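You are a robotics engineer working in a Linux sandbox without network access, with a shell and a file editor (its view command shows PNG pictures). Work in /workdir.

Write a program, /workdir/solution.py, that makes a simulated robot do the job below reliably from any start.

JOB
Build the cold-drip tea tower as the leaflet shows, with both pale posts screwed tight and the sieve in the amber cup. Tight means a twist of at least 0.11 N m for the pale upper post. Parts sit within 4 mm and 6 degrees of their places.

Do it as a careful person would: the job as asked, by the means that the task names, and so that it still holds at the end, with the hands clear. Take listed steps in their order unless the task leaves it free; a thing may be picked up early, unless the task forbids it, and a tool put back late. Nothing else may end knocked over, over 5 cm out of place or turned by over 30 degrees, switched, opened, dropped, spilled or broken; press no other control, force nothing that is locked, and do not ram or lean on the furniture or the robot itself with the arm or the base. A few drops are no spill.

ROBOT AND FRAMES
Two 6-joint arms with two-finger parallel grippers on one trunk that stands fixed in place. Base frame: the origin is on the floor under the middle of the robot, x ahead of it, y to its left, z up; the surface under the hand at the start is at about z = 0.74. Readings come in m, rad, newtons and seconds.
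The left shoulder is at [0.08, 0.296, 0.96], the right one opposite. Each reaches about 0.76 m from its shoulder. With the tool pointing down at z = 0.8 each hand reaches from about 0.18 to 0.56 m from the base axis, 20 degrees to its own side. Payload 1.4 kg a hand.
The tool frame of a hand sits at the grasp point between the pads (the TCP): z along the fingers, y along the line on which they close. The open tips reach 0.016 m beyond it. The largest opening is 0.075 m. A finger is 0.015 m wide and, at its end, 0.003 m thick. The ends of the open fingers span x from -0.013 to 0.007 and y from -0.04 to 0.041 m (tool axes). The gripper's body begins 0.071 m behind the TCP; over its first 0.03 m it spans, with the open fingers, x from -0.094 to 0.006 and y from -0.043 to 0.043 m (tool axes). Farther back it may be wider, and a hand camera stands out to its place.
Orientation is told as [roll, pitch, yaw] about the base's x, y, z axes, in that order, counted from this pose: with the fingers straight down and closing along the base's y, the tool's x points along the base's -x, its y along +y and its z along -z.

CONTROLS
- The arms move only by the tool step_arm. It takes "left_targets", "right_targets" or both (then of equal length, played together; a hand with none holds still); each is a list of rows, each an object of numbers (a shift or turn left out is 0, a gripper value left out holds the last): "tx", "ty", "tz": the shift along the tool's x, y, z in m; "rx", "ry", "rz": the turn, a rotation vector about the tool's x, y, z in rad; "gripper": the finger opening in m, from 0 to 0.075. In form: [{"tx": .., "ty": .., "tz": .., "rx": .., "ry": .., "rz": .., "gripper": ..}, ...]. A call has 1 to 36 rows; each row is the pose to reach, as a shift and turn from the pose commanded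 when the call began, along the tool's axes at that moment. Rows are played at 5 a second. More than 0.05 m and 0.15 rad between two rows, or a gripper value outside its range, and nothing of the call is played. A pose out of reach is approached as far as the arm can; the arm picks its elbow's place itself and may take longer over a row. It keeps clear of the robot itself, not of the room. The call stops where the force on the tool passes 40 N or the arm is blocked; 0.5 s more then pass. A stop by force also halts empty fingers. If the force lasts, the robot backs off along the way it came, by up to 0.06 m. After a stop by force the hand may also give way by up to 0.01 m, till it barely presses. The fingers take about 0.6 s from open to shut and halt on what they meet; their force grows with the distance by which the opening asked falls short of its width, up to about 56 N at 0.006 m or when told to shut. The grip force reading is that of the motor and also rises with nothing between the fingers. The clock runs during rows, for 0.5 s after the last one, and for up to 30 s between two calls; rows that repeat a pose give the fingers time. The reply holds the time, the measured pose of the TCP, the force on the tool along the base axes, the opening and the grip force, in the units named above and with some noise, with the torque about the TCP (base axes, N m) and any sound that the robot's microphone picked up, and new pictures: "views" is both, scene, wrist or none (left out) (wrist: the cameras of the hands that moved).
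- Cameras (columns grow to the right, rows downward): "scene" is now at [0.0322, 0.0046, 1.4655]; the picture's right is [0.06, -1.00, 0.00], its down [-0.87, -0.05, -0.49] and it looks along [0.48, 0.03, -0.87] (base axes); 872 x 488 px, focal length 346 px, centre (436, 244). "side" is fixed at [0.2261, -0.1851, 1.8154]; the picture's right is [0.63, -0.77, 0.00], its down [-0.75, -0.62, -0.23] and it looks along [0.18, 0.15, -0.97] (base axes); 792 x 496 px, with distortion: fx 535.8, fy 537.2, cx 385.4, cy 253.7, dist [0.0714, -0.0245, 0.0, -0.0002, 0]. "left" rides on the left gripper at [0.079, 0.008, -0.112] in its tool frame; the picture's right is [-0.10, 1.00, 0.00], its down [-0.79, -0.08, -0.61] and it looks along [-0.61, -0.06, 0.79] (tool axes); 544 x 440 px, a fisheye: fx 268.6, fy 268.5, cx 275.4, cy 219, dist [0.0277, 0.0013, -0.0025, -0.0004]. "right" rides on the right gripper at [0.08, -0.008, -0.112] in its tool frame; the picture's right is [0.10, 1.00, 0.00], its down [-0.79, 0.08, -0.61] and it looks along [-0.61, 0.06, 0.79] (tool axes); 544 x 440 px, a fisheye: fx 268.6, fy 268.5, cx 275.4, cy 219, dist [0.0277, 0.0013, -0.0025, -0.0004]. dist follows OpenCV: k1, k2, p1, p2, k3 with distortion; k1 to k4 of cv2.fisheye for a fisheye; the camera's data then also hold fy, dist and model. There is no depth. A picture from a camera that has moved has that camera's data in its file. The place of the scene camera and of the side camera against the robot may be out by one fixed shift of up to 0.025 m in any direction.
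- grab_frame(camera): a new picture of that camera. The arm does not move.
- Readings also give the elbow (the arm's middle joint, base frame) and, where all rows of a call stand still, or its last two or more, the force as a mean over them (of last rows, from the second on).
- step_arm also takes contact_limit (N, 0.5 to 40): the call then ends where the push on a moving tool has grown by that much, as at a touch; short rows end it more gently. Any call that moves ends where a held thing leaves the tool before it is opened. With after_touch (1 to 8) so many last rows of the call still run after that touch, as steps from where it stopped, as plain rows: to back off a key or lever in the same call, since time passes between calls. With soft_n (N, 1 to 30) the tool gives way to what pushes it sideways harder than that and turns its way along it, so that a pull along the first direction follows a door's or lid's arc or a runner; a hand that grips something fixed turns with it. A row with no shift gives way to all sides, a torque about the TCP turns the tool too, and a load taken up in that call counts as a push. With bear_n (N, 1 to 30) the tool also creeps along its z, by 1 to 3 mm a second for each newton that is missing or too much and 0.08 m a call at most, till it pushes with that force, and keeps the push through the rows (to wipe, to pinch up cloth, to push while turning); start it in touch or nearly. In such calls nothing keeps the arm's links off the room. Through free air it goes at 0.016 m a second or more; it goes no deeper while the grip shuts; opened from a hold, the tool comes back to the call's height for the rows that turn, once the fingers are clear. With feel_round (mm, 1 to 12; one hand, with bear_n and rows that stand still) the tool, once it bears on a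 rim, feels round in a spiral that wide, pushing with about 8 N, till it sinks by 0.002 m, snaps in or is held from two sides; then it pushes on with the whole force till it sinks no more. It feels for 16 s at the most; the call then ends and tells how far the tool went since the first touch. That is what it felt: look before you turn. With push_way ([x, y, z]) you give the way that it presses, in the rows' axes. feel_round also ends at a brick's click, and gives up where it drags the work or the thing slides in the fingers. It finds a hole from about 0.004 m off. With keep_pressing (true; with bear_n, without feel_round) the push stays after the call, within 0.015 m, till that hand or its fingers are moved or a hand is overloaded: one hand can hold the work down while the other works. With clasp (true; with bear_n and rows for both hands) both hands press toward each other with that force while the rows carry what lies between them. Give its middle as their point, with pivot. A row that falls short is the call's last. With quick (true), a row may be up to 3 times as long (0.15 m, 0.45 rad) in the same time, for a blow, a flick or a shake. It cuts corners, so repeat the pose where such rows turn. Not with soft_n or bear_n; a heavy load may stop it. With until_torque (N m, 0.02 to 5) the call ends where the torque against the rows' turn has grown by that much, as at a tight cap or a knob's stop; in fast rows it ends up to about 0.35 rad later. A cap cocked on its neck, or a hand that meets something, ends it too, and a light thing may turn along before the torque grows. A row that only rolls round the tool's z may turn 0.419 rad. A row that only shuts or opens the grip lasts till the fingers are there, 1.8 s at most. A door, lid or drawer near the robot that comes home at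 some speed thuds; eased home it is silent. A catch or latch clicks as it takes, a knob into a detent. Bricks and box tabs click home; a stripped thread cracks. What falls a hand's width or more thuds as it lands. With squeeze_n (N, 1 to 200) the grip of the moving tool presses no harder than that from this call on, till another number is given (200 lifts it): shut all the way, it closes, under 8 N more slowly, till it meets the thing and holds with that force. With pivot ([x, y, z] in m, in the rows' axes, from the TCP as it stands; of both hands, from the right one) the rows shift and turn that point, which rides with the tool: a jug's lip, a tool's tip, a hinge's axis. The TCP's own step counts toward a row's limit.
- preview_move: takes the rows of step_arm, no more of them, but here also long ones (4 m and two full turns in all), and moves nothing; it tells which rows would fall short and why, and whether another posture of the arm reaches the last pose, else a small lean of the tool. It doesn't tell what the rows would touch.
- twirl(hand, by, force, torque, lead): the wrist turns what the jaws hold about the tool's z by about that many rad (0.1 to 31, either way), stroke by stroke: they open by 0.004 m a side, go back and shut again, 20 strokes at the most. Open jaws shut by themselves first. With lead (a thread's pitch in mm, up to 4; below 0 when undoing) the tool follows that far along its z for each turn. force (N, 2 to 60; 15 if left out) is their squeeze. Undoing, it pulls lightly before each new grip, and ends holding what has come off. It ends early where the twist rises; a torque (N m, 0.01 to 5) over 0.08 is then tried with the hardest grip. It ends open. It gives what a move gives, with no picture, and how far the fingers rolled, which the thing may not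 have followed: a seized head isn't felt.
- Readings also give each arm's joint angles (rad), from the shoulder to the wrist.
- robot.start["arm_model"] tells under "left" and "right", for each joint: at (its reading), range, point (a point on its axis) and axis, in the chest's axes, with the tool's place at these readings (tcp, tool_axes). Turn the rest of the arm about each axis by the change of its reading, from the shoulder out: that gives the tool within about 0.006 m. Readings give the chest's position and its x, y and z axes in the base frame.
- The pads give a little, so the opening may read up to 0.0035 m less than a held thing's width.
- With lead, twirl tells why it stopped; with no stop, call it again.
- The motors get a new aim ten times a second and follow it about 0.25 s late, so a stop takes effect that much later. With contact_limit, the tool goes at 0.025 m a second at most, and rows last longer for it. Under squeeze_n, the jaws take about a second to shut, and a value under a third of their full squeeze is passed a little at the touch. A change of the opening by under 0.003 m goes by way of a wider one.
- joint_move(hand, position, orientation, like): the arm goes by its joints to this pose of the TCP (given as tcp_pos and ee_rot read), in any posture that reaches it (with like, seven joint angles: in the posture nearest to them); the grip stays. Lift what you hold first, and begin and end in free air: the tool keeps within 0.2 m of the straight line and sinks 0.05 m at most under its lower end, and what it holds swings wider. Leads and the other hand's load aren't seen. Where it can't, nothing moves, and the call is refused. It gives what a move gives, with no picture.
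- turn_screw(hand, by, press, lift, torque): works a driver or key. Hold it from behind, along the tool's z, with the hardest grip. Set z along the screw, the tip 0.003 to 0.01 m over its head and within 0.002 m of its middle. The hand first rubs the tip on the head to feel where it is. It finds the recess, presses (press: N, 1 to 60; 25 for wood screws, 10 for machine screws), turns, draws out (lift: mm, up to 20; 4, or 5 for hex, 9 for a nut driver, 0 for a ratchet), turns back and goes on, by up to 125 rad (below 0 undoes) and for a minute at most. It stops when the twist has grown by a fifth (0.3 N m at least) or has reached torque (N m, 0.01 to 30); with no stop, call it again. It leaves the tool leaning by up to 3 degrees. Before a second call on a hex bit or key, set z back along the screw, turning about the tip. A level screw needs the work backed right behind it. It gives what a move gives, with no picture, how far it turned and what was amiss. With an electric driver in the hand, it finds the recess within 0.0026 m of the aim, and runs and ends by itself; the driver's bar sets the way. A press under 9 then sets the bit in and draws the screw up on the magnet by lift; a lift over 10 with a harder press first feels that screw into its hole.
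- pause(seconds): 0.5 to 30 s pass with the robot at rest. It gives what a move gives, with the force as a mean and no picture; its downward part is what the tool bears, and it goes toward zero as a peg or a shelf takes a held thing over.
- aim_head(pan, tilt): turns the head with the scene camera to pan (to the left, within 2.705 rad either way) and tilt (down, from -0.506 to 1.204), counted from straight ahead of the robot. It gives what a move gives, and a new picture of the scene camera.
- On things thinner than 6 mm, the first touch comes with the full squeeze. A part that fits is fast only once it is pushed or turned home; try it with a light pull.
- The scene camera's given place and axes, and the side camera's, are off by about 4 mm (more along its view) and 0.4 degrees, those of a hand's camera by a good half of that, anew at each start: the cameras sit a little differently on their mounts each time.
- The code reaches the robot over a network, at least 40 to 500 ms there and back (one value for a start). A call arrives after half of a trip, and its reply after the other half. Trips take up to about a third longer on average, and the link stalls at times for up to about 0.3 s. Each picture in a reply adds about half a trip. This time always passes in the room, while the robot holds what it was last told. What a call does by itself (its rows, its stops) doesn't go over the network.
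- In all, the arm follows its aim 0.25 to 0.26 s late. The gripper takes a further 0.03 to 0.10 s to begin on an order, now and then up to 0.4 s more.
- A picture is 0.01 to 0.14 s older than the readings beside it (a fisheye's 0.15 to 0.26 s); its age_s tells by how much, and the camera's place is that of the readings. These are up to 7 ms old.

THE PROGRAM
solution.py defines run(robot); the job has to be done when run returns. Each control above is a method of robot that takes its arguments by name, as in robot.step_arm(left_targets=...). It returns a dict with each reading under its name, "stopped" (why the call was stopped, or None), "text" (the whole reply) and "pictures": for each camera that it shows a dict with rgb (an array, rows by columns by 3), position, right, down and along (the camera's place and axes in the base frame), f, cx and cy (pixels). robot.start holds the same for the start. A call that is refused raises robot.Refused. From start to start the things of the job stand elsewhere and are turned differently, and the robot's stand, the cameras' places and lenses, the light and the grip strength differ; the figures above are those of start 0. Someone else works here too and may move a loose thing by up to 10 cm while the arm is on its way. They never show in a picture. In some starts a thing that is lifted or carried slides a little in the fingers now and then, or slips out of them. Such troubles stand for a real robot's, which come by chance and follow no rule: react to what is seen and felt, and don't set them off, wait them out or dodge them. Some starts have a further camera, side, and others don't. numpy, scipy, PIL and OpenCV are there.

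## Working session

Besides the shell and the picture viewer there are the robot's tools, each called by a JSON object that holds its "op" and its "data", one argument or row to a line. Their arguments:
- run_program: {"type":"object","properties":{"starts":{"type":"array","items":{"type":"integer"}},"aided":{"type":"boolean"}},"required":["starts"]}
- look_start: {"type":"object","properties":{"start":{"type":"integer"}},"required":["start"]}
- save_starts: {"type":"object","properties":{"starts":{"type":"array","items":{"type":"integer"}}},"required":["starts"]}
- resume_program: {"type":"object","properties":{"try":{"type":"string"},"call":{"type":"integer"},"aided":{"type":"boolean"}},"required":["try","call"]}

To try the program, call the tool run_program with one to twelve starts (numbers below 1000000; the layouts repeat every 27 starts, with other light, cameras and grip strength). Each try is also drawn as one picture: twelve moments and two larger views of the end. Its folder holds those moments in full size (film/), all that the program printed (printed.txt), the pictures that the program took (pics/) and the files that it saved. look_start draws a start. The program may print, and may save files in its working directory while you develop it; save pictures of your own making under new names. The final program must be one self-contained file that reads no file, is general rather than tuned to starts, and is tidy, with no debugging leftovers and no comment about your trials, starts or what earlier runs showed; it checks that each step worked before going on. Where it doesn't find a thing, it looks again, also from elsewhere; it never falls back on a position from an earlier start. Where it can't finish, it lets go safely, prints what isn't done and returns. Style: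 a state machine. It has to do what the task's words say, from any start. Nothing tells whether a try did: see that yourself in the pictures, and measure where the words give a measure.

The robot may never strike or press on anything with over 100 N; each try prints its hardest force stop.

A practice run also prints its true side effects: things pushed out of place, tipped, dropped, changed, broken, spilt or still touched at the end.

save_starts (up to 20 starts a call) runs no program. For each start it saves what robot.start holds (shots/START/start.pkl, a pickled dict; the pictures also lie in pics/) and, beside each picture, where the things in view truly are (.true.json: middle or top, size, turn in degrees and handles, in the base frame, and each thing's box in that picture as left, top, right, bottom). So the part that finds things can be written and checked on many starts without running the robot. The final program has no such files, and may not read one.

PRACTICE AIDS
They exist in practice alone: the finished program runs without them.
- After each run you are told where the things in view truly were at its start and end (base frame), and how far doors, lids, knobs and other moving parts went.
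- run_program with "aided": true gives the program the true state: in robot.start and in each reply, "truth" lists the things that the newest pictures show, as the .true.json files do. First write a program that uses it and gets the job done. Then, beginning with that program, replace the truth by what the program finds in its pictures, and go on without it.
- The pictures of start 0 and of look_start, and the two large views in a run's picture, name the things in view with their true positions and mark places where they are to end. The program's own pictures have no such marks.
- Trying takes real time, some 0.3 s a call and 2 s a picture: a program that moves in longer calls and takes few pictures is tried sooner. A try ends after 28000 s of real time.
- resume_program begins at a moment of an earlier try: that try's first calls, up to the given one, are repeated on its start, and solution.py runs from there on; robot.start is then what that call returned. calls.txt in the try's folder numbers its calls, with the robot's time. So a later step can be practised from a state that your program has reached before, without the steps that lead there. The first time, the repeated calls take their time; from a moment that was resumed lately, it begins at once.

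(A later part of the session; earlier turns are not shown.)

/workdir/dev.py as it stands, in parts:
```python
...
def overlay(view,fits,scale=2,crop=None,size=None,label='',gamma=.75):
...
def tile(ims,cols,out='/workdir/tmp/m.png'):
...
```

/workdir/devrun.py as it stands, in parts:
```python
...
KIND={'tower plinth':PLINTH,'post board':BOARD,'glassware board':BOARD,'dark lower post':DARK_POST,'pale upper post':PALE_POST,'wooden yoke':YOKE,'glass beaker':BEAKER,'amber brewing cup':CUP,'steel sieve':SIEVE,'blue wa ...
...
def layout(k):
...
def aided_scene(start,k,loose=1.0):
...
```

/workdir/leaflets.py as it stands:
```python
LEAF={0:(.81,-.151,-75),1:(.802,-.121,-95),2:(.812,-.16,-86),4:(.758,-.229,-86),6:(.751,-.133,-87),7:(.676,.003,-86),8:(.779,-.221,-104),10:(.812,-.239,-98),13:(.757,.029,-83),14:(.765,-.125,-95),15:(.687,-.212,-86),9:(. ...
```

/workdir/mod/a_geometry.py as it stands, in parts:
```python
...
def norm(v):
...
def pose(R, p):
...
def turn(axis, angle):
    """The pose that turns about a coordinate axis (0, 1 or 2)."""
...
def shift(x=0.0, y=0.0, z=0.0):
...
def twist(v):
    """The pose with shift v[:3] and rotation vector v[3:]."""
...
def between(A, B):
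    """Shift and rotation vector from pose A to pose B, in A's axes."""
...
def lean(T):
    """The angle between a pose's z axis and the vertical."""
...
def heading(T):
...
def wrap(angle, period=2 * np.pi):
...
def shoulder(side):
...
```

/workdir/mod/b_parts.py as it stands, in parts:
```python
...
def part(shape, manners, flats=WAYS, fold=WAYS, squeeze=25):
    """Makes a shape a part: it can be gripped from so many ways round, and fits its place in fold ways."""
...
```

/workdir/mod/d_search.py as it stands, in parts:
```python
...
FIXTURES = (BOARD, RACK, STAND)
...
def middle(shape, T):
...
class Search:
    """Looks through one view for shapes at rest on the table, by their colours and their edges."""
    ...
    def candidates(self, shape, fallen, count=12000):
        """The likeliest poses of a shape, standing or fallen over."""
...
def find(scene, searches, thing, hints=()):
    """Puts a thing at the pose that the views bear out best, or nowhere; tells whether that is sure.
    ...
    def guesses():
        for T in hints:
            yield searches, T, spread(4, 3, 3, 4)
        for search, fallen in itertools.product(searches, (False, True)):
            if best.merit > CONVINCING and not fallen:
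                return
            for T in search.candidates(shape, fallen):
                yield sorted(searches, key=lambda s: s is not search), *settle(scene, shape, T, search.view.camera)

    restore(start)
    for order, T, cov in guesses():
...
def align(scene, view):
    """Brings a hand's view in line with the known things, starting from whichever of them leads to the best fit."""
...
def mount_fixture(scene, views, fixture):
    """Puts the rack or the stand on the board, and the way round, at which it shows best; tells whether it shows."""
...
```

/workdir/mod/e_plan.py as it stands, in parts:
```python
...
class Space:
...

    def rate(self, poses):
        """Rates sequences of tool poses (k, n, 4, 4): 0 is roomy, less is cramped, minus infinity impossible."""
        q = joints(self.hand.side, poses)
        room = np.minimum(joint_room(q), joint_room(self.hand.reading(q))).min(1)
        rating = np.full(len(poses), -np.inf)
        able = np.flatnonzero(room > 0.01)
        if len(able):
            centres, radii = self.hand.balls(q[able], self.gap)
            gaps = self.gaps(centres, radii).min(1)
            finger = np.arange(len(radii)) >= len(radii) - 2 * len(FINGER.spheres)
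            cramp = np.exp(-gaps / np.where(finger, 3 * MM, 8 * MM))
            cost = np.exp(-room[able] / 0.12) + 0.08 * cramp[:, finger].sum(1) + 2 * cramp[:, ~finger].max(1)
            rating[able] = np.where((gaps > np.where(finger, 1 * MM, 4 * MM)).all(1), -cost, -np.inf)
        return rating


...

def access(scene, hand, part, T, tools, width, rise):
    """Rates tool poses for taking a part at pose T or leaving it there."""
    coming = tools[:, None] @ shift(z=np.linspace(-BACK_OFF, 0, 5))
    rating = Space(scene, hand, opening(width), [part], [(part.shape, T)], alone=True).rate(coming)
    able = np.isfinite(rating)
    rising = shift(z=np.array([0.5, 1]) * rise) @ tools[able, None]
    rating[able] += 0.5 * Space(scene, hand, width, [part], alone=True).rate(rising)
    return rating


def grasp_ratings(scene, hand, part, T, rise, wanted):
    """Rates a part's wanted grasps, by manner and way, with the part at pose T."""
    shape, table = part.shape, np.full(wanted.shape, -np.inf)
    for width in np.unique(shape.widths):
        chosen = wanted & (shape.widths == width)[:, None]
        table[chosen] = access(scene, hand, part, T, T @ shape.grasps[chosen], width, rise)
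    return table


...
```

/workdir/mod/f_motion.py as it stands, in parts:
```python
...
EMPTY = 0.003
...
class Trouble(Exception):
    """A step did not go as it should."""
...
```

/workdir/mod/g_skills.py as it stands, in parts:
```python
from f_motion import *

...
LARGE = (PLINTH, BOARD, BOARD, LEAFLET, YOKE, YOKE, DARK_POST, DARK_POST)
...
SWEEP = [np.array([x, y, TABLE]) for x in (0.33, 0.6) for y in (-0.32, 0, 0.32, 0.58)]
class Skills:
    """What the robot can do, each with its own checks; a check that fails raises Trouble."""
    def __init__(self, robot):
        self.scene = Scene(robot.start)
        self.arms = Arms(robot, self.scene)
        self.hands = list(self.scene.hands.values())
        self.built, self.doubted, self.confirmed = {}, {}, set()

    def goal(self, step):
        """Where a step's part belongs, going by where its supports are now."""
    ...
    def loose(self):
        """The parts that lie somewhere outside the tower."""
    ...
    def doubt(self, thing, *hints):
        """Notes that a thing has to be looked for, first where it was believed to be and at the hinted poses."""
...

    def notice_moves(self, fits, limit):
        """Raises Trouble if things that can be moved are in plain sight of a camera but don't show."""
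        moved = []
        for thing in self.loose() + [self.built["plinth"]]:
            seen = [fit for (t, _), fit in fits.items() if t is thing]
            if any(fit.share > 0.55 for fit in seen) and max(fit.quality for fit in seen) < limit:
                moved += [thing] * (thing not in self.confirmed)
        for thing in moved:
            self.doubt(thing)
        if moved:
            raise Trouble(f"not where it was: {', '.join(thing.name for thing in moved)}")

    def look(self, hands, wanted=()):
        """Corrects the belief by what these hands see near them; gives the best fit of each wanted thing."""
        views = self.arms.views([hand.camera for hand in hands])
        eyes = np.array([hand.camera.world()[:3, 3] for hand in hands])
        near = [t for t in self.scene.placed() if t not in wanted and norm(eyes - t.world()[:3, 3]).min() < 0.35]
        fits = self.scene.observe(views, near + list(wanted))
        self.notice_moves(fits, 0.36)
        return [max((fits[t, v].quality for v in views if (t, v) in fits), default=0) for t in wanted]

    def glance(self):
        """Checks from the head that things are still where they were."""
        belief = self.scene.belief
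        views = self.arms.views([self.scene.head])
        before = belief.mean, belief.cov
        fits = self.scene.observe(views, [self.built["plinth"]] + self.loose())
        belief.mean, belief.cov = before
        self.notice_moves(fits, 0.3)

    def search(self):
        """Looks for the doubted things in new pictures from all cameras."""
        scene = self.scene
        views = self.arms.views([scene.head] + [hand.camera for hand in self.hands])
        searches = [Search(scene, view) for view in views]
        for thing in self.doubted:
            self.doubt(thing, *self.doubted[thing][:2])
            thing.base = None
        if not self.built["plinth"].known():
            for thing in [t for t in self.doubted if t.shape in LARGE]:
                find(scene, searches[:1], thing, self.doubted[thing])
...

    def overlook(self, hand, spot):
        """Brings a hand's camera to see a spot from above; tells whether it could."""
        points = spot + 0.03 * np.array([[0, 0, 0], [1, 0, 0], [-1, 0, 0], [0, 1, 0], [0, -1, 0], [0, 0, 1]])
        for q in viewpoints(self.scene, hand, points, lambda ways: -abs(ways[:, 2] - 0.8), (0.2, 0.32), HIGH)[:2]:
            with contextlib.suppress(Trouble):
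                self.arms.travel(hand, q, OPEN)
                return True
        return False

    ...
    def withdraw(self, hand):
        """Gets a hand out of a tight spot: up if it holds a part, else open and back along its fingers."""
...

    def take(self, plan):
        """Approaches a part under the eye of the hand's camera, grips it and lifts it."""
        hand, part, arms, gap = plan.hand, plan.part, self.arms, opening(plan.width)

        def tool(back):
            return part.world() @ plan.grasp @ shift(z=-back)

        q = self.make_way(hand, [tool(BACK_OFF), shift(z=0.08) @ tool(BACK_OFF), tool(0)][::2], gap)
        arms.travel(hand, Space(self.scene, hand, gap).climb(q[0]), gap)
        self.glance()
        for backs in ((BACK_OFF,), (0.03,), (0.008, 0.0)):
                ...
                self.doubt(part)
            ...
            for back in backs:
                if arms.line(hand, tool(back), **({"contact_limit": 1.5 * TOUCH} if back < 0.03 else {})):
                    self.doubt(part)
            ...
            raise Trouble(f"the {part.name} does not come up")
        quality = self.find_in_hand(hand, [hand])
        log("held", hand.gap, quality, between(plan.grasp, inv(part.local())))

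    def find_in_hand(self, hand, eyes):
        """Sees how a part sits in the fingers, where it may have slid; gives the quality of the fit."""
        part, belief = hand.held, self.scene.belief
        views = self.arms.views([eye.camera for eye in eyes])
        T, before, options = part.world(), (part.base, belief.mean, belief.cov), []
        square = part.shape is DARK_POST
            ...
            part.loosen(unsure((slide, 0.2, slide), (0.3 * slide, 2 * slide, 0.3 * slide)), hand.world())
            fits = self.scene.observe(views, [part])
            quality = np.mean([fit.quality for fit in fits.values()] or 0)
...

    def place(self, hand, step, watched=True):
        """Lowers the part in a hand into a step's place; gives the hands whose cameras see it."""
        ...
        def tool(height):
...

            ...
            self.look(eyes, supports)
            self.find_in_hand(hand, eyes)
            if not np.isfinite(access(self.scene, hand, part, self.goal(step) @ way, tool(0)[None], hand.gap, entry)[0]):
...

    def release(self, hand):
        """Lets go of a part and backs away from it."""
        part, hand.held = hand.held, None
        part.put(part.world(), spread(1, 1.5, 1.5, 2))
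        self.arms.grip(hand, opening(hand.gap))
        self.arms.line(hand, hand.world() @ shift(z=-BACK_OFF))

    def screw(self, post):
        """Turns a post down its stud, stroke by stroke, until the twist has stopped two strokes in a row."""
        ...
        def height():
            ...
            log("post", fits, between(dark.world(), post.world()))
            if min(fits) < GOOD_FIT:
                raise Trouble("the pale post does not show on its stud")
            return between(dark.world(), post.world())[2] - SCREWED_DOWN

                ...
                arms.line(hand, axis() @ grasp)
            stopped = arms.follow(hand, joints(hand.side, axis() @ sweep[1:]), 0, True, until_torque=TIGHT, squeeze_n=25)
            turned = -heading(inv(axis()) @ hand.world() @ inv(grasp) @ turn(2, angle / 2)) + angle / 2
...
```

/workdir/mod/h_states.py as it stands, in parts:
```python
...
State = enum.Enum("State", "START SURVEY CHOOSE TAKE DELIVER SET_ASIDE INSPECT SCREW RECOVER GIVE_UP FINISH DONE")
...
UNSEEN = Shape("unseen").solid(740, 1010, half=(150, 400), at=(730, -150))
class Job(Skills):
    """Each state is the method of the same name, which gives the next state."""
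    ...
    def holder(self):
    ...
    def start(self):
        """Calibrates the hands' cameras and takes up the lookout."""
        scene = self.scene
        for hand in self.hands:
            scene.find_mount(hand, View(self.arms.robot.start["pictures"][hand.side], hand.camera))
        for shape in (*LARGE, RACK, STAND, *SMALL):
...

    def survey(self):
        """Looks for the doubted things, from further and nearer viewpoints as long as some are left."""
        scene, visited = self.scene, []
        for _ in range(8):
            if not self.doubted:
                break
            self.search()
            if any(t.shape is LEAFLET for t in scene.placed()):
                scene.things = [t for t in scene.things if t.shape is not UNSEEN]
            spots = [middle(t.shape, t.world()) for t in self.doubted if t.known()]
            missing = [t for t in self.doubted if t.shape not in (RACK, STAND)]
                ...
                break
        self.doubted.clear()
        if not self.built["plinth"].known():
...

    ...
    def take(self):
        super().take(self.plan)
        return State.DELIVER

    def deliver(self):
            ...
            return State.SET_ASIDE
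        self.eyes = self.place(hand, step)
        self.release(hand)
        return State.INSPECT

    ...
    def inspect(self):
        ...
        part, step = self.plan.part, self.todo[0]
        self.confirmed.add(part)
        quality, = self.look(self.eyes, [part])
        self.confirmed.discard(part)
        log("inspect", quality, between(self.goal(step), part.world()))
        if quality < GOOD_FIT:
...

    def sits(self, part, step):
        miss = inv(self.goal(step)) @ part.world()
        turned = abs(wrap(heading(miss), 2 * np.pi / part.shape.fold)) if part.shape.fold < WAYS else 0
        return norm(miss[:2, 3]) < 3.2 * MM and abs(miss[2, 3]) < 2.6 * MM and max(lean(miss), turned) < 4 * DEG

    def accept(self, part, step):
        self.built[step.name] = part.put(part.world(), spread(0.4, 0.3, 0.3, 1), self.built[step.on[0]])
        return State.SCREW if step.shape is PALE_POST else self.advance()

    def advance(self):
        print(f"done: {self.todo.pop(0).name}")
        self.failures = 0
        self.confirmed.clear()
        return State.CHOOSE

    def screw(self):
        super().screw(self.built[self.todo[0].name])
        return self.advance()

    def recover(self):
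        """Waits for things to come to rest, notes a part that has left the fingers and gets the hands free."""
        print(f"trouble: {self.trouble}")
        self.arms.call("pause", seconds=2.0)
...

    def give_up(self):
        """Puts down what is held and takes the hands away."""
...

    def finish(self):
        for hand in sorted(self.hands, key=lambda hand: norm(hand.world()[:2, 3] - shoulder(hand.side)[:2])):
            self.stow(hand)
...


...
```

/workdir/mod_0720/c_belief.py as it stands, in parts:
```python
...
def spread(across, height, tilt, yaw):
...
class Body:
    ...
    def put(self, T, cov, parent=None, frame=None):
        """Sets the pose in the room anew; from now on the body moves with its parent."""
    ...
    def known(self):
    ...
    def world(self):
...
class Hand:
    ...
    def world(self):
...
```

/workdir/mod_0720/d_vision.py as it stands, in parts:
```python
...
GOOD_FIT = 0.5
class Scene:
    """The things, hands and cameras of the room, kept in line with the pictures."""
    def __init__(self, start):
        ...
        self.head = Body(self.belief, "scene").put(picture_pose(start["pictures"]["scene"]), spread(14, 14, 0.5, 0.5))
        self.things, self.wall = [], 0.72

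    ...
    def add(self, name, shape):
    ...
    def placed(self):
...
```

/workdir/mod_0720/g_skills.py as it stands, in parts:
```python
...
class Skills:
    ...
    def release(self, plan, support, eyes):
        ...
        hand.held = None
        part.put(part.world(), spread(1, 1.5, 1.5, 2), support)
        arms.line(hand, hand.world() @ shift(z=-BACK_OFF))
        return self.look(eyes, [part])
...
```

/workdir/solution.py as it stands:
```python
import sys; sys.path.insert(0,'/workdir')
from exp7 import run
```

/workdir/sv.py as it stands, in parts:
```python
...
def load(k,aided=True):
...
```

```bash
cd /workdir; python3 - <<'E'
def sub(path,a,b,n=1):
    s=open(path).read(); assert s.count(a)>=1,(path,a); open(path,'w').write(s.replace(a,b,n))
def cut(path,a,b,new):
    s=open(path).read(); i=s.index(a); j=s.index(b,i); open(path,'w').write(s[:i]+new+s[j:])
P='mod/g_skills.py'
sub(P,"self.built, self.doubted, self.confirmed = {}, {}, set()","self.built, self.doubted, self.alarms, self.views = {}, {}, {}, []")
cut(P,'    def notice_moves(','    def overlook(','''    def notice_moves(self, fits, limit):
        """Raises Trouble if things that can be moved are in plain sight but don't show; once for a camera and a place."""
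        moved = []
        for (thing, view), fit in fits.items():
            where, key = thing.world()[:3, 3], (thing, view.camera)
            if (thing in self.loose() or thing.shape is PLINTH) and fit.share > 0.55 \\
                    and max(f.quality for (t, _), f in fits.items() if t is thing) < limit \\
                    and norm(self.alarms.get(key, 0) - where) > 0.008:
                self.alarms[key] = where
                self.doubt(thing)
                moved.append(thing.name)
        if moved:
            raise Trouble(f"not where it was: {', '.join(moved)}")

    def look(self, hands, wanted=()):
        """Corrects the belief by what these hands see near them; gives the best fit of each wanted thing."""
        self.views = self.arms.views([hand.camera for hand in hands])
        eyes = np.array([hand.camera.world()[:3, 3] for hand in hands])
        near = [t for t in self.scene.placed() if t not in wanted and not isinstance(t.parent, Hand)
                and norm(eyes - t.world()[:3, 3]).min() < 0.35]
        fits = self.scene.observe(self.views, near + list(wanted))
        self.notice_moves(fits, 0.36)
        return [max((fits[t, v].quality for v in self.views if (t, v) in fits), default=0) for t in wanted]

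    def glance(self):
        """Checks from the head that things are still where they were."""
        belief = self.scene.belief
        views = self.arms.views([self.scene.head])
        before = belief.mean, belief.cov
        fits = self.scene.observe(views, [self.built["plinth"]] + self.loose())
        belief.mean, belief.cov = before
        self.notice_moves(fits, 0.3)

    def search(self):
        """Looks for the doubted things in new pictures from all cameras, the large ones first from the head."""
        scene = self.scene
        views = self.arms.views([scene.head] + [hand.camera for hand in self.hands])
        searches = [Search(scene, view) for view in views]

        def seek(things, searches):
            for thing in things:
                if mount_fixture(scene, views, thing) if thing.shape in (RACK, STAND) \\
                        else find(scene, searches, thing, self.doubted[thing]):
                    del self.doubted[thing]
                else:
                    self.doubt(thing, *self.doubted[thing][-2:])

        for thing in self.doubted:
            thing.base = None
        if not self.built["plinth"].known():
            seek([t for t in self.doubted if t.shape in LARGE], searches[:1])
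        for view in views[1:]:
            align(scene, view)
        seek(sorted(self.doubted, key=lambda t: t.shape not in FIXTURES), searches)
        scene.wall = max([scene.wall] + [middle(t.shape, t.world())[1] + 0.15 for t in self.loose() if t not in self.doubted])

    def look_further(self, visited):
        """Sends the free hands to new viewpoints, over doubted things or over the table; tells whether any are left."""
        def fresh(spots):
            return [spot for spot in spots if all(norm(spot - other) > 0.03 for other in visited)]

        doubted = [t for t in self.doubted if t.shape not in (RACK, STAND)]
        spots = fresh(middle(t.shape, t.world()) for t in doubted if t.known())
        if len(spots) < len(doubted):
            lately = [T[:3, 3] for t in doubted for T in self.doubted[t]] or [SWEEP[1]]
            spots += sorted(fresh(SWEEP), key=lambda spot: cdist([spot], lately).min())
        free = [hand for hand in self.hands if not hand.held]
        for hand in free:
            for spot in spots:
                if hand is min(free, key=lambda h: norm(shoulder(h.side) - spot)):
                    visited.append(spot)
                    if self.overlook(hand, spot):
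                        break
        return bool(spots)

''')
sub(P,"[tool(BACK_OFF), shift(z=0.08) @ tool(BACK_OFF), tool(0)][::2]","[tool(BACK_OFF), tool(0)]")
sub(P,'''        quality = self.find_in_hand(hand, [hand])
''','''        self.look([hand])
        quality = self.find_in_hand(hand)
''')
sub(P,'''    def find_in_hand(self, hand, eyes):
        """Sees how a part sits in the fingers, where it may have slid; gives the quality of the fit."""''','''    def find_in_hand(self, hand):
        """Sees in the last views how a part sits in the fingers, where it may have slid; gives the quality of the fit."""''')
sub(P,'''        views = self.arms.views([eye.camera for eye in eyes])
        T, before''','''        T, before''')
sub(P,"fits = self.scene.observe(views, [part])","fits = self.scene.observe(self.views, [part])")
sub(P,"self.find_in_hand(hand, eyes)","self.find_in_hand(hand)")
sub(P,'''    def release(self, hand):''','''    def release(self, hand, support=None):''')
sub(P,"spread(1, 1.5, 1.5, 2))\n        self.arms.grip","spread(1, 1.5, 1.5, 2), support)\n        self.arms.grip")
sub(P,'''            if min(fits) < GOOD_FIT:
                raise''','''            if fits[1] < GOOD_FIT:
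                self.doubt(post)
                raise''')
sub(P,"    def take(self, plan):","    def pick_up(self, plan):")
sub(P,"    def screw(self, post):","    def tighten(self, post):")
P='mod/h_states.py'
cut(P,'        scene, visited = self.scene, []','        self.doubted.clear()','''        scene, visited = self.scene, []
        while self.doubted:
            self.search()
            if any(t.shape is LEAFLET for t in scene.placed()):
                scene.things = [t for t in scene.things if t.shape is not UNSEEN]
            if len(visited) > 14 or not self.look_further(visited):
                break
''')
sub(P,"super().take(self.plan)","self.pick_up(self.plan)")
sub(P,'''        self.eyes = self.place(hand, step)
        self.release(hand)''','''        self.eyes = self.place(hand, step)
        self.release(hand, self.built[step.on[0]])''')
sub(P,'''        self.confirmed.add(part)
        quality, = self.look(self.eyes, [part])
        self.confirmed.discard(part)
''','''        quality, = self.look(self.eyes, [part])
''')
cut(P,'    def sits(','    def recover(','''    def sits(self, part, step):
        """Whether a part is in a step's place; a pale post may also be screwed down some way."""
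        miss = inv(self.goal(step)) @ part.world()
        turned = abs(wrap(heading(miss), 2 * np.pi / part.shape.fold)) if part.shape.fold < WAYS else 0
        lowest = -8 * MM if part.shape is PALE_POST else -2.6 * MM
        return norm(miss[:2, 3]) < 3.2 * MM and lowest < miss[2, 3] < 2.6 * MM and max(lean(miss), turned) < 4 * DEG

    def accept(self, part, step):
        support = self.built[step.on[0]]
        self.built[step.name] = part if part.parent is support else part.put(part.world(), spread(1, 1, 1, 2), support)
        return State.SCREW if step.shape is PALE_POST else self.advance()

    def advance(self):
        print(f"done: {self.todo.pop(0).name}")
        self.failures = 0
        return State.CHOOSE

    def screw(self):
        self.tighten(self.built[self.todo[0].name])
        return self.advance()

''')
cut(P,'        for hand in self.hands:\n            if hand.held and hand.gap','    def give_up(','''        if self.todo and self.built.get(self.todo[0].name) in self.doubted:
            del self.built[self.todo[0].name]
        for hand in self.hands:
            if hand.held and hand.gap < EMPTY:
                part, hand.held, self.stopover = hand.held, None, None
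                self.doubt(part, self.goal(self.todo[0]))
                part.base = part.parent = None
            self.withdraw(hand)
        if hand := self.holder():
            self.look([hand])
            self.find_in_hand(hand)
        return State.SURVEY

''')
sub(P,"for hand in sorted(self.hands, key=lambda hand: norm(hand.world()[:2, 3] - shoulder(hand.side)[:2])):","for hand in self.hands:")
sub('mod/d_vision.py','self.things, self.wall = [], 0.72','self.things, self.wall = [], 0.66')
sub('mod/d_search.py','''            for T in search.candidates(shape, fallen):
                yield''','''            for T in search.candidates(shape, fallen):
                if hints and shape in (PLINTH, BOARD) and hints[-1][:3, 0] @ T[:3, 0] < 0:
                    T = T @ turn(2, np.pi)
                yield''')
E
cat > devkit.py <<'E'
# logging, overlays and checkpoints for development runs
from devrun import *
import h_states,b_parts,b_shapes,d_vision,io,traceback,resource
from h_states import *
SH={id(v):k for m in (b_shapes,b_parts,h_states) for k,v in vars(m).items() if isinstance(v,Shape)}
class Lite:
    """robot proxy: counts calls, notes true moves"""
    def __init__(s,robot): s.robot=robot; s.start=robot.start; s.Refused=robot.Refused; s.n=0; s.t=0; s.seen={}; s.note(robot.start)
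    def note(s,r):
        s.t=r.get('time_s',s.t); T=r.get('truth') or []
        job=STATE.get('job'); held=job and job.holder() and job.holder().held.shape
        for t in (T.get('things',[]) if isinstance(T,dict) else T):
            c=np.array(t['centre']); old=s.seen.setdefault(t['name'],[])
            twins=2 if t['name'] in('dark lower post','pale upper post','wooden yoke') else 1
            d=[norm(c-o) for o in old]
            if len(old)<twins and min(d,default=1)>.03: old.append(c); continue
            k=int(np.argmin(d))
            if d[k]>.003:
                if KIND.get(t['name']) is not held: log('TRUTH',t['name'],old[k],'->',c,'tilt',t['tilt'],'yaw',t['yaw'])
                old[k]=c
    def __getattr__(s,name):
        def f(**kw):
            s.n+=1; r=getattr(s.robot,name)(**kw); s.note(r)
            if r.get('stopped') or r.get('sound') : log('stop',name,r.get('stopped'),r.get('sound'))
            for k in r:
                if k not in KEYS: KEYS.add(k); s.n>12 and log('KEY',k,r[k])
            return r
        return f
KEYS=set()
class P(pickle.Pickler):
    def persistent_id(s,o): return SH.get(id(o)) if isinstance(o,Shape) else ('robot' if isinstance(o,Lite) else None)
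def checkpoint(job):
    r,v=job.arms.reply,job.views; job.arms.reply={k:x for k,x in r.items() if k not in('pictures','truth')}; job.views=[]
    os.makedirs('ck',exist_ok=True); P(open(f"ck/{STATE['rec'].n}.pkl",'wb')).dump(job); job.arms.reply,job.views=r,v
def restore(path,rec):
    class U(pickle.Unpickler):
        def persistent_load(s,k): return rec if k=='robot' else getattr(h_states,k)
    return U(open('/workdir/runs/'+path,'rb')).load()
STATE=dict(rec=None,n=0,fits={})
def fmt(w):
    if isinstance(w,np.ndarray) and w.shape==(6,): return '[%s mm %s deg]'%(' '.join('%.1f'%x for x in w[:3]/MM),' '.join('%.1f'%x for x in w[3:]/DEG))
    if isinstance(w,np.ndarray) and w.shape==(3,): return '[%.3f %.3f %.3f]'%tuple(w)
    if isinstance(w,(float,np.floating)): return '%.3g'%w
    if isinstance(w,(list,tuple)): return '('+' '.join(map(fmt,w))+')'
    return str(w)[:130]
def log(*w):
    r=STATE['rec']
    if r is None: return
    open('log.txt','a').write(f"c{r.n} p{STATE['n']} t{r.t:.0f} "+' '.join(fmt(x) for x in w if x is not None)+'\n')
    if w[0]=='STATE': checkpoint(STATE['job'])
    if w[0]=='TROUBLE' and 'Trouble' not in w[1]: open('log.txt','a').write(traceback.format_exc())
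def draw(views,fits):
    os.makedirs('ov',exist_ok=True)
    for v in views:
        F=[(t,f) for (t,w),f in fits.items() if w is v]; STATE['n']+=1
        im=overlay(v,[f for _,f in F],2,label=f"p{STATE['n']} {v.camera.name} "+' '.join(f'{t.name[:5]}{f.quality:.2f}' for t,f in F[::-1]))
        cv2.imwrite(f"ov/{STATE['n']}.jpg",im[...,::-1],[1,85])
_observe,_search=Scene.observe,Skills.search
def observe(self,views,things,covers=None):
    fits=_observe(self,views,things,covers); who=sys._getframe(1).f_code.co_name
    if who in('look','glance'):
        draw(views,fits); low=[(t.name,v.camera.name[0],f.quality,f.share) for (t,v),f in fits.items() if f.quality<.42 and f.share>.5 and t.shape.marks]
        if low: log('low',*low)
    if who=='judge' and len(views)==3: STATE['views']=views
    return fits
def search(self):
    STATE['views']=None; _search(self); V=STATE['views']
    if V:
        b=self.scene.belief; keep=b.mean,b.cov; draw(V,_observe(self.scene,V,self.scene.placed())); b.mean,b.cov=keep
    log('doubted',[t.name for t in self.doubted],'cpu',time.process_time())
def instrument(robot):
    rec=Lite(robot); STATE['rec']=rec; Scene.observe=observe; Skills.search=search
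    for m in list(sys.modules.values()):
        if getattr(m,'__file__','') and '/mod' in (m.__file__ or '') and hasattr(m,'Trouble' if 0 else 'log') and hasattr(m,'TABLE'): m.log=log
    return rec
def run(robot):
    job=STATE['job']=Job(instrument(robot)); job.run(); log('END cpu',time.process_time(),'rss',resource.getrusage(0).ru_maxrss>>10)
E
echo "import os; os.environ['OMP_NUM_THREADS']=os.environ['OPENBLAS_NUM_THREADS']='1'
import sys; sys.path.insert(0,'/workdir')
from devkit import run" > solution.py; python3 -c "import solution"; cat fake.py; python3 - <<'E'
import pickle
s=pickle.load(open('/workdir/runs/020_start0/data.pkl','rb'))
print(s['start'].keys()); print(s['shots'][0]['truth'] and s['shots'][0]['truth'][:1]); print(s['log'][0][2].keys())
E
```

```text
# kinematic stand-in for the robot, to catch errors and time the planner offline
from devrun import *
class Fake:
    class Refused(Exception): pass
    def __init__(s,k):
        s.start=pickle.load(open(f'/workdir/shots/{k}/start.pkl','rb')); s.r={a:b for a,b in s.start.items()}; s.T={h:pose(Rotation.from_euler('xyz',s.r[h+'_ee_rot']).as_matrix()@DOWN,s.r[h+'_tcp_pos']) for h in SIDE}; s.rows=0
    def step_arm(s,**kw):
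        for h in SIDE:
            prev=np.eye(4)
            for row in kw.get(h+'_targets',[]):
                D=twist(np.array([row[k] for k in ROW_KEYS])); d=between(prev,D); prev=D; s.rows+=1
                assert norm(d[:3])<.05 and norm(d[3:])<.15,d
                if 'gripper' in row: s.r[h+'_finger_gap']=row['gripper']
            s.T[h]=s.T[h]@prev; s.r[h+'_tcp_pos']=s.T[h][:3,3]; s.r[h+'_ee_rot']=Rotation.from_matrix(s.T[h][:3,:3]@DOWN).as_euler('xyz')
        return dict(s.r)
    def pause(s,**kw): return dict(s.r)
    def grab_frame(s,camera): return dict(pictures={camera:dict(s.start['pictures'][camera],rgb=s.start['pictures'][camera]['rgb']*0+99)})
if __name__=='__main__':
    import importlib,os; m=importlib.import_module(sys.argv[1]); k=int(sys.argv[2]); os.makedirs(f'tmp/f_start{k}',exist_ok=True); os.chdir(f'tmp/f_start{k}')
    f=Fake(k); m.run(f); print('rows',f.rows)
dict_keys(['stopped', 'text', 'time_s', 'left_tcp_pos', 'left_ee_rot', 'left_wrist_force', 'left_ft_torque', 'left_finger_gap', 'left_grip_force', 'left_joint angles', 'left_elbow', 'right_tcp_pos', 'right_ee_rot', 'right_wrist_force', 'right_ft_torque', 'right_finger_gap', 'right_grip_force', 'right_joint angles', 'right_elbow', 'chest position', 'chest axes', 'head pan, tilt', 'truth', 'pictures', 'arm_model'])
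[{'name': 'tower plinth', 'centre': [0.559, 0.062, 0.755], 'size': [0.176, 0.11, 0.03], 'yaw': 113.0, 'tilt': 0, 'foot_top_z': [0.74, 0.77]}]
dict_keys(['stopped', 'time_s', 'left_tcp_pos', 'left_ee_rot', 'left_wrist_force', 'left_ft_torque', 'left_finger_gap', 'left_grip_force', 'left_joint angles', 'left_elbow', 'right_tcp_pos', 'right_ee_rot', 'right_wrist_force', 'right_ft_torque', 'right_finger_gap', 'right_grip_force', 'right_joint angles', 'right_elbow', 'chest position', 'chest axes', 'head pan, tilt'])
```

```bash
cd /workdir; cat > fake.py <<'E'
# kinematic stand-in for the robot with perfect perception, to catch errors and test the planner offline
import os; os.environ['OMP_NUM_THREADS']=os.environ['OPENBLAS_NUM_THREADS']='1'
from devkit import *
import devkit,g_skills
from leaflets import LEAF
class Fake:
    class Refused(Exception): pass
    def __init__(s,k):
        s.start=pickle.load(open(f'/workdir/shots/{k}/start.pkl','rb')); s.start.pop('truth',0); s.r={a:b for a,b in s.start.items()}; s.T={h:pose(Rotation.from_euler('xyz',s.r[h+'_ee_rot']).as_matrix()@DOWN,s.r[h+'_tcp_pos']) for h in SIDE}; s.turned=0
    def step_arm(s,**kw):
        stopped=None
        for h in SIDE:
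            prev=np.eye(4)
            for row in kw.get(h+'_targets',[]):
                D=twist(np.array([row[k] for k in ROW_KEYS])); d=between(prev,D); prev=D; s.r['time_s']+=.2
                assert norm(d[:3])<.05 and norm(d[3:])<.15,d
                if 'gripper' in row: s.r[h+'_finger_gap']=row['gripper'] or (.021 if 'until_torque' in kw else STATE['job'].plan.width)
                if 'until_torque' in kw:
                    s.turned+=norm(d[3:])
                    if s.turned>3.4*2*np.pi: stopped='torque'; break
            s.T[h]=s.T[h]@prev; s.r[h+'_tcp_pos']=s.T[h][:3,3]; s.r[h+'_ee_rot']=Rotation.from_matrix(s.T[h][:3,:3]@DOWN).as_euler('xyz')
        if 'contact_limit' in kw: s.turned=0
        s.r['time_s']+=.8
        return dict(s.r,stopped=stopped)
    def pause(s,**kw): s.r['time_s']+=.8; return dict(s.r)
    joint_move=aim_head=pause
    def grab_frame(s,camera): return dict(pictures={camera:s.start['pictures'][camera]})
class V:
    def __init__(s,p,c): s.camera=c
def main(k,change=None):
    os.makedirs(f'/workdir/tmp/f_start{k}',exist_ok=True); os.chdir(f'/workdir/tmp/f_start{k}'); open('log.txt','w'); t0=time.process_time()
    f=Fake(k); rec=instrument(f); devkit.checkpoint=lambda j:0
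    for m in (g_skills,h_states,sys.modules['f_motion']): m.View=V
    Scene.observe=lambda self,views,things,covers=None:{(t,v):Fit(0,0,0,.8,0,1,0,0) for t in things for v in views}
    def search(self):
        if not self.built['plinth'].known():
            ref=aided_scene(f.start,k); P=[(t.shape,t.world()) for t in ref.things]
            for t in self.doubted:
                i=[s is t.shape for s,_ in P].index(True); t.put(P.pop(i)[1],spread(1,1,1,1))
                if t.shape is LEAFLET and k in LEAF: t.put(shift(*LEAF[k][:2],.74)@turn(2,LEAF[k][2]*DEG),spread(1,.1,.1,.5))
            self.scene.wall=max([.66]+[t.world()[1,3]+.15 for t in self.loose()])
            if change: change(self)
        self.doubted.clear()
    Skills.search=search
    job=STATE['job']=Job(rec); out=io.StringIO()
    with contextlib.redirect_stdout(out): job.run()
    L=open('log.txt').read().split('\n')
    print(k,'left',len(job.todo),'t%.0f cpu%.0f'%(f.r['time_s'],time.process_time()-t0),' '.join('%s%s%s'%(w[4][0],w[5][:4],'*'*(w[-1]=='True')) for w in map(str.split,L) if w[3:4]==['plan']),[' '.join(w[4:8]) for w in map(str.split,L) if w[3:4]==['screw']],[l[l.index('TROUBLE')+16:][:60] for l in L if 'TROUBLE' in l][:4],flush=True)
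if __name__=='__main__':
    for k in sys.argv[1:]: main(int(k))
E
python3 fake.py 9 0
```

```text
Traceback (most recent call last):
  File "/workdir/fake.py", line 50, in <module>
    for k in sys.argv[1:]: main(int(k))
                           ~~~~^^^^^^^^
  File "/workdir/fake.py", line 46, in main
    with contextlib.redirect_stdout(out): job.run()
                                          ~~~~~~~^^
  File "/workdir/mod/h_states.py", line 25, in run
    state = getattr(self, state.name.lower())()
  File "/workdir/mod/h_states.py", line 40, in start
    self.doubt(scene.add(shape.name, shape))
    ~~~~~~~~~~^^^^^^^^^^^^^^^^^^^^^^^^^^^^^^
  File "/workdir/mod/g_skills.py", line 39, in doubt
    self.doubted[thing] = [thing.world()] * thing.known() + list(hints)
                           ~~~~~~~~~~~^^
  File "/workdir/mod/c_belief.py", line 67, in world
    return self.parent.world() @ self.local() if self.parent else self.local()
                                                                  ~~~~~~~~~~^^
  File "/workdir/mod/c_belief.py", line 64, in local
    return nudge(self.base, self.belief.mean[self.slot])
  File "/workdir/mod/a_geometry.py", line 85, in nudge
    return pose(twist(v)[..., :3, :3] @ T[:3, :3], T[:3, 3] + v[..., :3])
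                                        ~^^^^^^^^
TypeError: 'NoneType' object is not subscriptable
```

```bash
cd /workdir; sed -i 's/self.doubted\[thing\] = \[thing.world()\] \* thing.known() + list(hints)/self.doubted[thing] = [thing.world(), *hints] if thing.known() else list(hints)/' mod/g_skills.py; python3 fake.py 9 0
```

```text
9 left 0 t827 cpu24 r-0.4 l-0.4 l-0.4 l-0.5 l-0.4 l-0.4 r-0.7 r-0.6 l-0.7 r-0.5 r-0.4 ['left 0.504 90 60', 'left 0.508 90 60'] []
0 left 3 t752 cpu107 r-0.6 l-0.4 l-0.5 l-0.6 l-0.4 l-0.6 l-1.0 r-0.8 l-3.1* ['left 0.506 90 60', 'right 0.427 90 75'] ["'there is no place to put down the yoke')", "'there is no place to put down the yoke')", "'there is no place to put down the yoke')", "'there is no place to put down the yoke')"]
```

```bash
cd /workdir; grep -A12 "plan left -3" tmp/f_start0/log.txt | cut -c1-200; python3 - <<'E'
def sub(path,a,b,n=1):
    s=open(path).read(); assert s.count(a)>=1,(path,a); open(path,'w').write(s.replace(a,b,n))
P='/workdir/mod/e_plan.py'
sub(P,'''    def rate(self, poses):
        """Rates sequences of tool poses (k, n, 4, 4): 0 is roomy, less is cramped, minus infinity impossible."""''','''    def rate(self, poses, slack):
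        """Rates sequences of tool poses (k, n, 4, 4): 0 is roomy, less is cramped, minus infinity impossible.

        A plan is made without slack, and is kept to as long as it is possible with slack.
        """''')
sub(P,'able = np.flatnonzero(room > 0.01)','able = np.flatnonzero(room > (0.003 if slack else 0.02))')
sub(P,'np.where(finger, 1 * MM, 4 * MM)).all(1)','np.where(finger, 1 * MM, 5 * MM) - slack * 3 * MM).all(1)')
sub(P,'def access(scene, hand, part, T, tools, width, rise):','def access(scene, hand, part, T, tools, width, rise, slack=True):')
sub(P,'.rate(coming)','.rate(coming, slack)')
sub(P,'.rate(rising)','.rate(rising, slack)')
sub(P,'T @ shape.grasps[chosen], width, rise)','T @ shape.grasps[chosen], width, rise, False)')
E
python3 fake.py 0; grep -A12 "plan left -3" tmp/f_start0/log.txt | cut -c1-200
```

```text
c471 p0 t699 plan left -3.1 45 0.057 True
c471 p0 t699 STATE TAKE upper yoke
c476 p0 t705 approach 0.06 0.8 [-71.7 1.3 -134.0 mm -0.4 0.5 0.5 deg]
c479 p0 t709 approach 0.03 0.8 [-0.5 -1.2 -59.0 mm 0.3 -0.3 -0.3 deg]
c482 p0 t711 approach 0.008 0.8 [2.7 1.1 -29.8 mm -0.2 0.6 0.4 deg]
c488 p0 t717 in hand (0.8 0.76)
c488 p0 t717 held 0.057 0.8 [2.8 -0.0 0.2 mm 0.0 0.5 0.0 deg]
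c488 p0 t717 STATE DELIVER upper yoke
c488 p0 t717 STATE SET_ASIDE upper yoke
c488 p0 t717 TROUBLE Trouble('there is no place to put down the yoke')
c488 p0 t717 STATE RECOVER upper yoke
c492 p0 t720 in hand (0.8 0.76)
c492 p0 t720 STATE SURVEY upper yoke
0 left 0 t910 cpu31 r-0.6 l-0.4 l-0.5 l-0.6 l-0.4 l-0.6 l-1.0 r-0.8 l-3.3* l-0.8 r-0.7 l-0.7 ['left 0.506 90 60', 'right 0.42 90 75'] []
c471 p0 t705 plan left -3.31 45 0.057 True
c471 p0 t705 STATE TAKE upper yoke
c476 p0 t710 approach 0.06 0.8 [-71.6 1.0 -134.0 mm -0.3 0.6 0.4 deg]
c479 p0 t714 approach 0.03 0.8 [-0.6 -1.0 -59.0 mm 0.3 -0.3 -0.3 deg]
c482 p0 t716 approach 0.008 0.8 [2.9 0.7 -29.8 mm -0.3 0.6 0.1 deg]
c488 p0 t723 in hand (0.8 0.76)
c488 p0 t723 held 0.057 0.8 [2.9 0.0 0.2 mm -0.0 0.6 -0.0 deg]
c488 p0 t723 STATE DELIVER upper yoke
c488 p0 t723 STATE SET_ASIDE upper yoke
c491 p0 t729 in hand (0.8 0.76)
c499 p0 t738 above (0.8 0.8) 4 [-0.5 -2.5 3.9 mm -0.6 -0.1 -0.6 deg]
c500 p0 t739 down 0.5 [0.7 1.2 -0.5 mm 0.3 0.0 0.5 deg] -0.5
c502 p0 t740 seated (0.8 0.8) [0.7 1.2 -0.5 mm 0.3 0.0 0.5 deg]
```

```bash
cd /workdir; cat solution.py; (python3 fake.py 1 2 3 4 5 6 7 8 10 11 12 13 > tmp/fa.txt 2>&1 &) ; python3 fake.py 14 15 16 17 18 19 20 21 22 23 24 25 26 > tmp/fb.txt 2>&1; sleep 20; cat tmp/fa.txt tmp/fb.txt | cut -c1-330
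```

```text
import os; os.environ['OMP_NUM_THREADS']=os.environ['OPENBLAS_NUM_THREADS']='1'
import sys; sys.path.insert(0,'/workdir')
from devkit import run
1 left 0 t852 cpu150 l-0.4 l-0.4 l-0.4 l-0.5 l-0.5 l-0.4 l-1.7 l-1.3 l-0.8 r-1.2 l-0.5 l-0.5 l-0.4 ['left 0.0993 90 60', 'left 0.507 90 60'] ["'no clear way')", "'no clear way')"]
2 left 0 t822 cpu25 l-0.5 l-0.4 l-0.4 l-0.4 l-0.4 l-0.4 r-1.4 r-0.7 l-0.4 l-0.5 l-0.4 ['left 0.466 90 45', 'left 0.505 90 45'] []
3 left 0 t827 cpu20 r-0.4 l-0.4 l-0.4 l-0.3 l-0.4 l-0.4 r-0.5 r-0.4 l-0.4 r-0.5 l-0.4 ['left 0.504 90 45', 'right 0.722 135 30'] []
4 left 0 t825 cpu16 r-0.4 l-0.4 l-0.4 l-0.4 l-0.4 l-0.4 r-0.5 r-0.4 l-0.7 r-0.5 r-0.5 ['left 0.484 90 45', 'left 0.48 90 30'] []
5 left 0 t817 cpu17 r-0.5 l-0.4 l-0.4 l-0.4 l-0.4 l-0.4 r-1.1 r-0.4 l-0.4 l-0.5 r-0.4 ['left 0.486 90 45', 'left 0.615 180 15'] []
6 left 0 t854 cpu29 l-0.4 l-0.4 l-0.4 l-0.4 l-0.4 l-0.4 l-0.9 l-0.4 l-0.7 r-0.5 r-0.5 ['right 0.495 90 60', 'left 0.509 90 60'] []
7 left 0 t839 cpu22 l-0.4 l-0.5 l-0.5 l-0.4 l-0.4 l-0.4 l-0.6 l-0.3 l-0.7 r-0.6 l-0.7 ['left 0.995 225 0', 'left 1.05 225 0'] []
8 left 0 t853 cpu25 l-0.4 l-0.4 l-0.5 l-0.5 l-0.4 l-0.6 r-0.9 r-0.5 l-0.7 r-0.6 l-1.0 ['left 0.486 90 60', 'right 0.263 90 75'] []
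10 left 0 t840 cpu28 r-0.5 l-0.4 l-0.5 l-0.6 l-0.4 r-0.6 r-0.9 r-0.4 l-1.3 r-0.8 r-0.9 ['left 0.489 90 60', 'right 0.44 90 60'] []
11 left 0 t830 cpu18 r-0.4 l-0.4 l-0.4 r-1.0 l-0.5 l-0.4 r-0.9 r-0.4 l-2.7 r-0.5 r-0.6 ['right 0.696 135 60', 'left 0.506 90 60'] []
12 left 0 t892 cpu23 r-0.4 l-0.4 l-0.4 l-0.4 l-0.4 l-0.4 r-1.4 r-0.9 l-1.1 r-0.7 l-0.4 ['left 0.504 90 60', 'left -0.182 45 60'] []
13 left 0 t872 cpu16 l-0.5 l-0.4 l-0.4 l-0.4 l-0.4 l-0.4 l-0.5 l-0.5 l-0.6 l-0.5 l-0.4 ['left 0.458 90 45', 'left 0.506 90 45'] []
14 left 0 t827 cpu22 l-0.3 l-0.4 l-0.4 l-0.4 l-0.4 l-0.4 l-1.0 r-0.4 l-0.9 r-0.6 r-0.5 ['left 0.506 90 45', 'left 0.823 180 0'] []
15 left 0 t901 cpu32 r-0.4 l-0.4 l-0.4 l-0.4 l-0.5 l-0.4 r-0.8 r-0.4 l-2.8* l-0.6 r-0.9 r-0.4 ['right 0.496 90 60', 'left 0.501 90 60'] []
16 left 0 t804 cpu20 r-0.4 l-0.4 l-0.4 l-0.4 l-0.4 l-0.4 r-0.6 r-0.9 l-0.5 r-0.5 r-0.4 ['right 0.498 90 45', 'left 0.54 180 15'] []
17 left 0 t852 cpu23 r-0.7 l-0.4 l-0.4 l-0.4 l-0.4 l-0.4 r-0.8 r-0.4 r-0.5 r-0.5 r-0.4 ['right 0.782 135 60', 'left 0.505 90 60'] []
18 left 1 t831 cpu17 r-0.4 l-0.4 l-0.4 l-0.4 l-0.4 l-0.4 l-1.4 r-0.4 l-0.8 r-0.4 l-inf l-inf l-inf l-inf l-inf l-inf l-inf l-inf l-inf l-inf l-inf l-inf l-inf l-inf ['right 0.502 135 30', 'right 0.326 90 30'] ["'no grasp brings the lid to its place')", "'no grasp brings the lid to its place')", "'no grasp brings the lid to its p
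19 left 0 t866 cpu23 l-0.4 l-0.5 l-0.4 l-0.5 l-0.5 l-0.4 l-0.7 l-1.5 l-0.6 l-0.5 l-0.8 ['left 0.231 90 45', 'left 0.508 90 60'] []
20 left 1 t808 cpu176 l-0.5 l-0.5 l-0.5 l-0.7 l-0.5 l-0.6 r-0.9 r-0.9 l-1.6 l-0.9 l-inf l-inf l-inf l-inf l-inf l-inf l-inf l-inf l-inf l-inf l-inf l-inf l-inf l-inf ['left 0.413 90 60', 'right -0.0547 90 75'] ["'no grasp brings the lid to its place')", "'no grasp brings the lid to its place')", "'no grasp brings the lid to its 
21 left 0 t866 cpu31 l-0.4 l-0.4 l-0.4 l-0.4 l-0.4 l-0.4 l-1.9 l-0.4 l-0.7 r-0.5 l-1.5 ['left 0.505 90 45', 'right 0.492 90 60'] []
22 left 0 t820 cpu21 r-1.1 l-0.4 l-0.4 l-0.4 l-0.4 l-0.4 r-0.8 r-0.4 l-0.6 r-0.5 r-0.6 ['left 0.504 90 45', 'right -0.0368 90 45'] []
23 left 0 t874 cpu40 r-0.4 l-0.4 l-0.4 l-0.4 l-0.4 l-0.4 l-2.6* r-0.8 r-0.4 l-0.4 r-0.6 r-0.4 ['right 0.734 135 60', 'left 0.505 90 45'] []
24 left 0 t843 cpu20 l-0.4 l-0.4 l-0.4 l-0.4 l-0.4 l-0.4 r-0.8 r-0.4 l-0.6 r-1.1 r-0.5 ['left 0.464 90 45', 'left 0.505 90 45'] []
25 left 0 t838 cpu17 l-0.4 l-0.4 l-0.4 l-0.4 l-0.4 l-0.4 r-1.4 l-0.4 l-0.6 l-0.5 l-0.4 ['left 0.45 90 45', 'left 0.506 90 45'] []
26 left 0 t783 cpu80 l-0.6 l-0.4 l-0.4 l-0.4 l-0.4 l-0.4 r-1.0 r-0.3 l-0.7 r-0.4 r-0.4 ['left 0.869 180 0', 'left 0.562 180 15'] ["'no clear way')"]
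```

```bash
cd /workdir; for k in 1 26; do grep -B4 -A6 -m1 TROUBLE tmp/f_start$k/log.txt | cut -c1-150; done; python3 - <<'E'
import sys; sys.path.insert(0,'/workdir')
from devrun import *
for k in (18,20):
    print(k,[(t['name'][:14],t['centre'][:2],round(t['yaw'])) for t in layout(k) if 'er post' not in t['name']])
E
```

```text
c561 p0 t784 inspect 0.8 [-1.2 -1.7 1.6 mm -0.5 0.3 0.1 deg]
c561 p0 t784 STATE CHOOSE lid
c563 p0 t785 plan left -0.582 45 0.0185 False
c563 p0 t785 STATE TAKE lid
c563 p0 t785 TROUBLE Trouble('no clear way')
c563 p0 t785 STATE RECOVER lid
c564 p0 t786 STATE SURVEY lid
c564 p0 t786 STATE CHOOSE lid
c566 p0 t787 plan left -0.544 45 0.0185 False
c566 p0 t787 STATE TAKE lid
c566 p0 t787 TROUBLE Trouble('no clear way')
c525 p0 t743 approach 0.008 0.8 [0.1 -1.0 -29.3 mm 0.3 -0.0 0.2 deg]
c531 p0 t749 in hand (0.8 0.76)
c531 p0 t749 held 0.0185 0.8 [-0.8 0.0 0.8 mm 0.0 -0.3 -0.0 deg]
c531 p0 t749 STATE DELIVER lid
c532 p0 t753 TROUBLE Trouble('no clear way')
c532 p0 t753 STATE RECOVER lid
c535 p0 t755 in hand (0.8 0.76)
c535 p0 t755 STATE SURVEY lid
c535 p0 t755 STATE DELIVER lid
c540 p0 t759 in hand (0.8 0.76)
c549 p0 t768 above (0.8 0.8) 4 [-1.5 1.9 10.2 mm 0.4 0.4 -0.5 deg]
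18 [('tower plinth', [0.388, -0.063], 168), ('wooden yoke', [0.328, 0.262], 102), ('wooden yoke', [0.463, 0.191], 93), ('glass beaker', [0.595, -0.454], -174), ('amber brewing ', [0.675, 0.098], 113), ('steel sieve', [0.558, -0.071], -21), ('blue water fla', [0.463, -0.337], 108), ('wooden flask l', [0.638, -0.303], -44), ('glassware boar', [0.414, -0.315], -77), ('post board', [0.466, 0.232], -90)]
20 [('tower plinth', [0.578, 0.009], 79), ('wooden yoke', [0.441, 0.336], -165), ('wooden yoke', [0.503, 0.455], 0), ('glass beaker', [0.383, 0.022], -158), ('amber brewing ', [0.468, -0.269], 101), ('steel sieve', [0.657, -0.198], 55), ('blue water fla', [0.55, -0.165], 101), ('wooden flask l', [0.453, -0.347], -174), ('glassware boar', [0.501, -0.249], -96), ('post board', [0.501, 0.27], -86)]
```

```bash
cd /workdir; python3 - <<'E'
from dev import *
ims=[cv2.resize(np.array(Image.open(f'shots/{k}/pics/000_scene.png').convert('RGB'))[0:340,180:680],None,fx=1.5,fy=1.5,interpolation=cv2.INTER_CUBIC) for k in (18,20)]
tile(ims,2)
E
```

```text
(no output)
```

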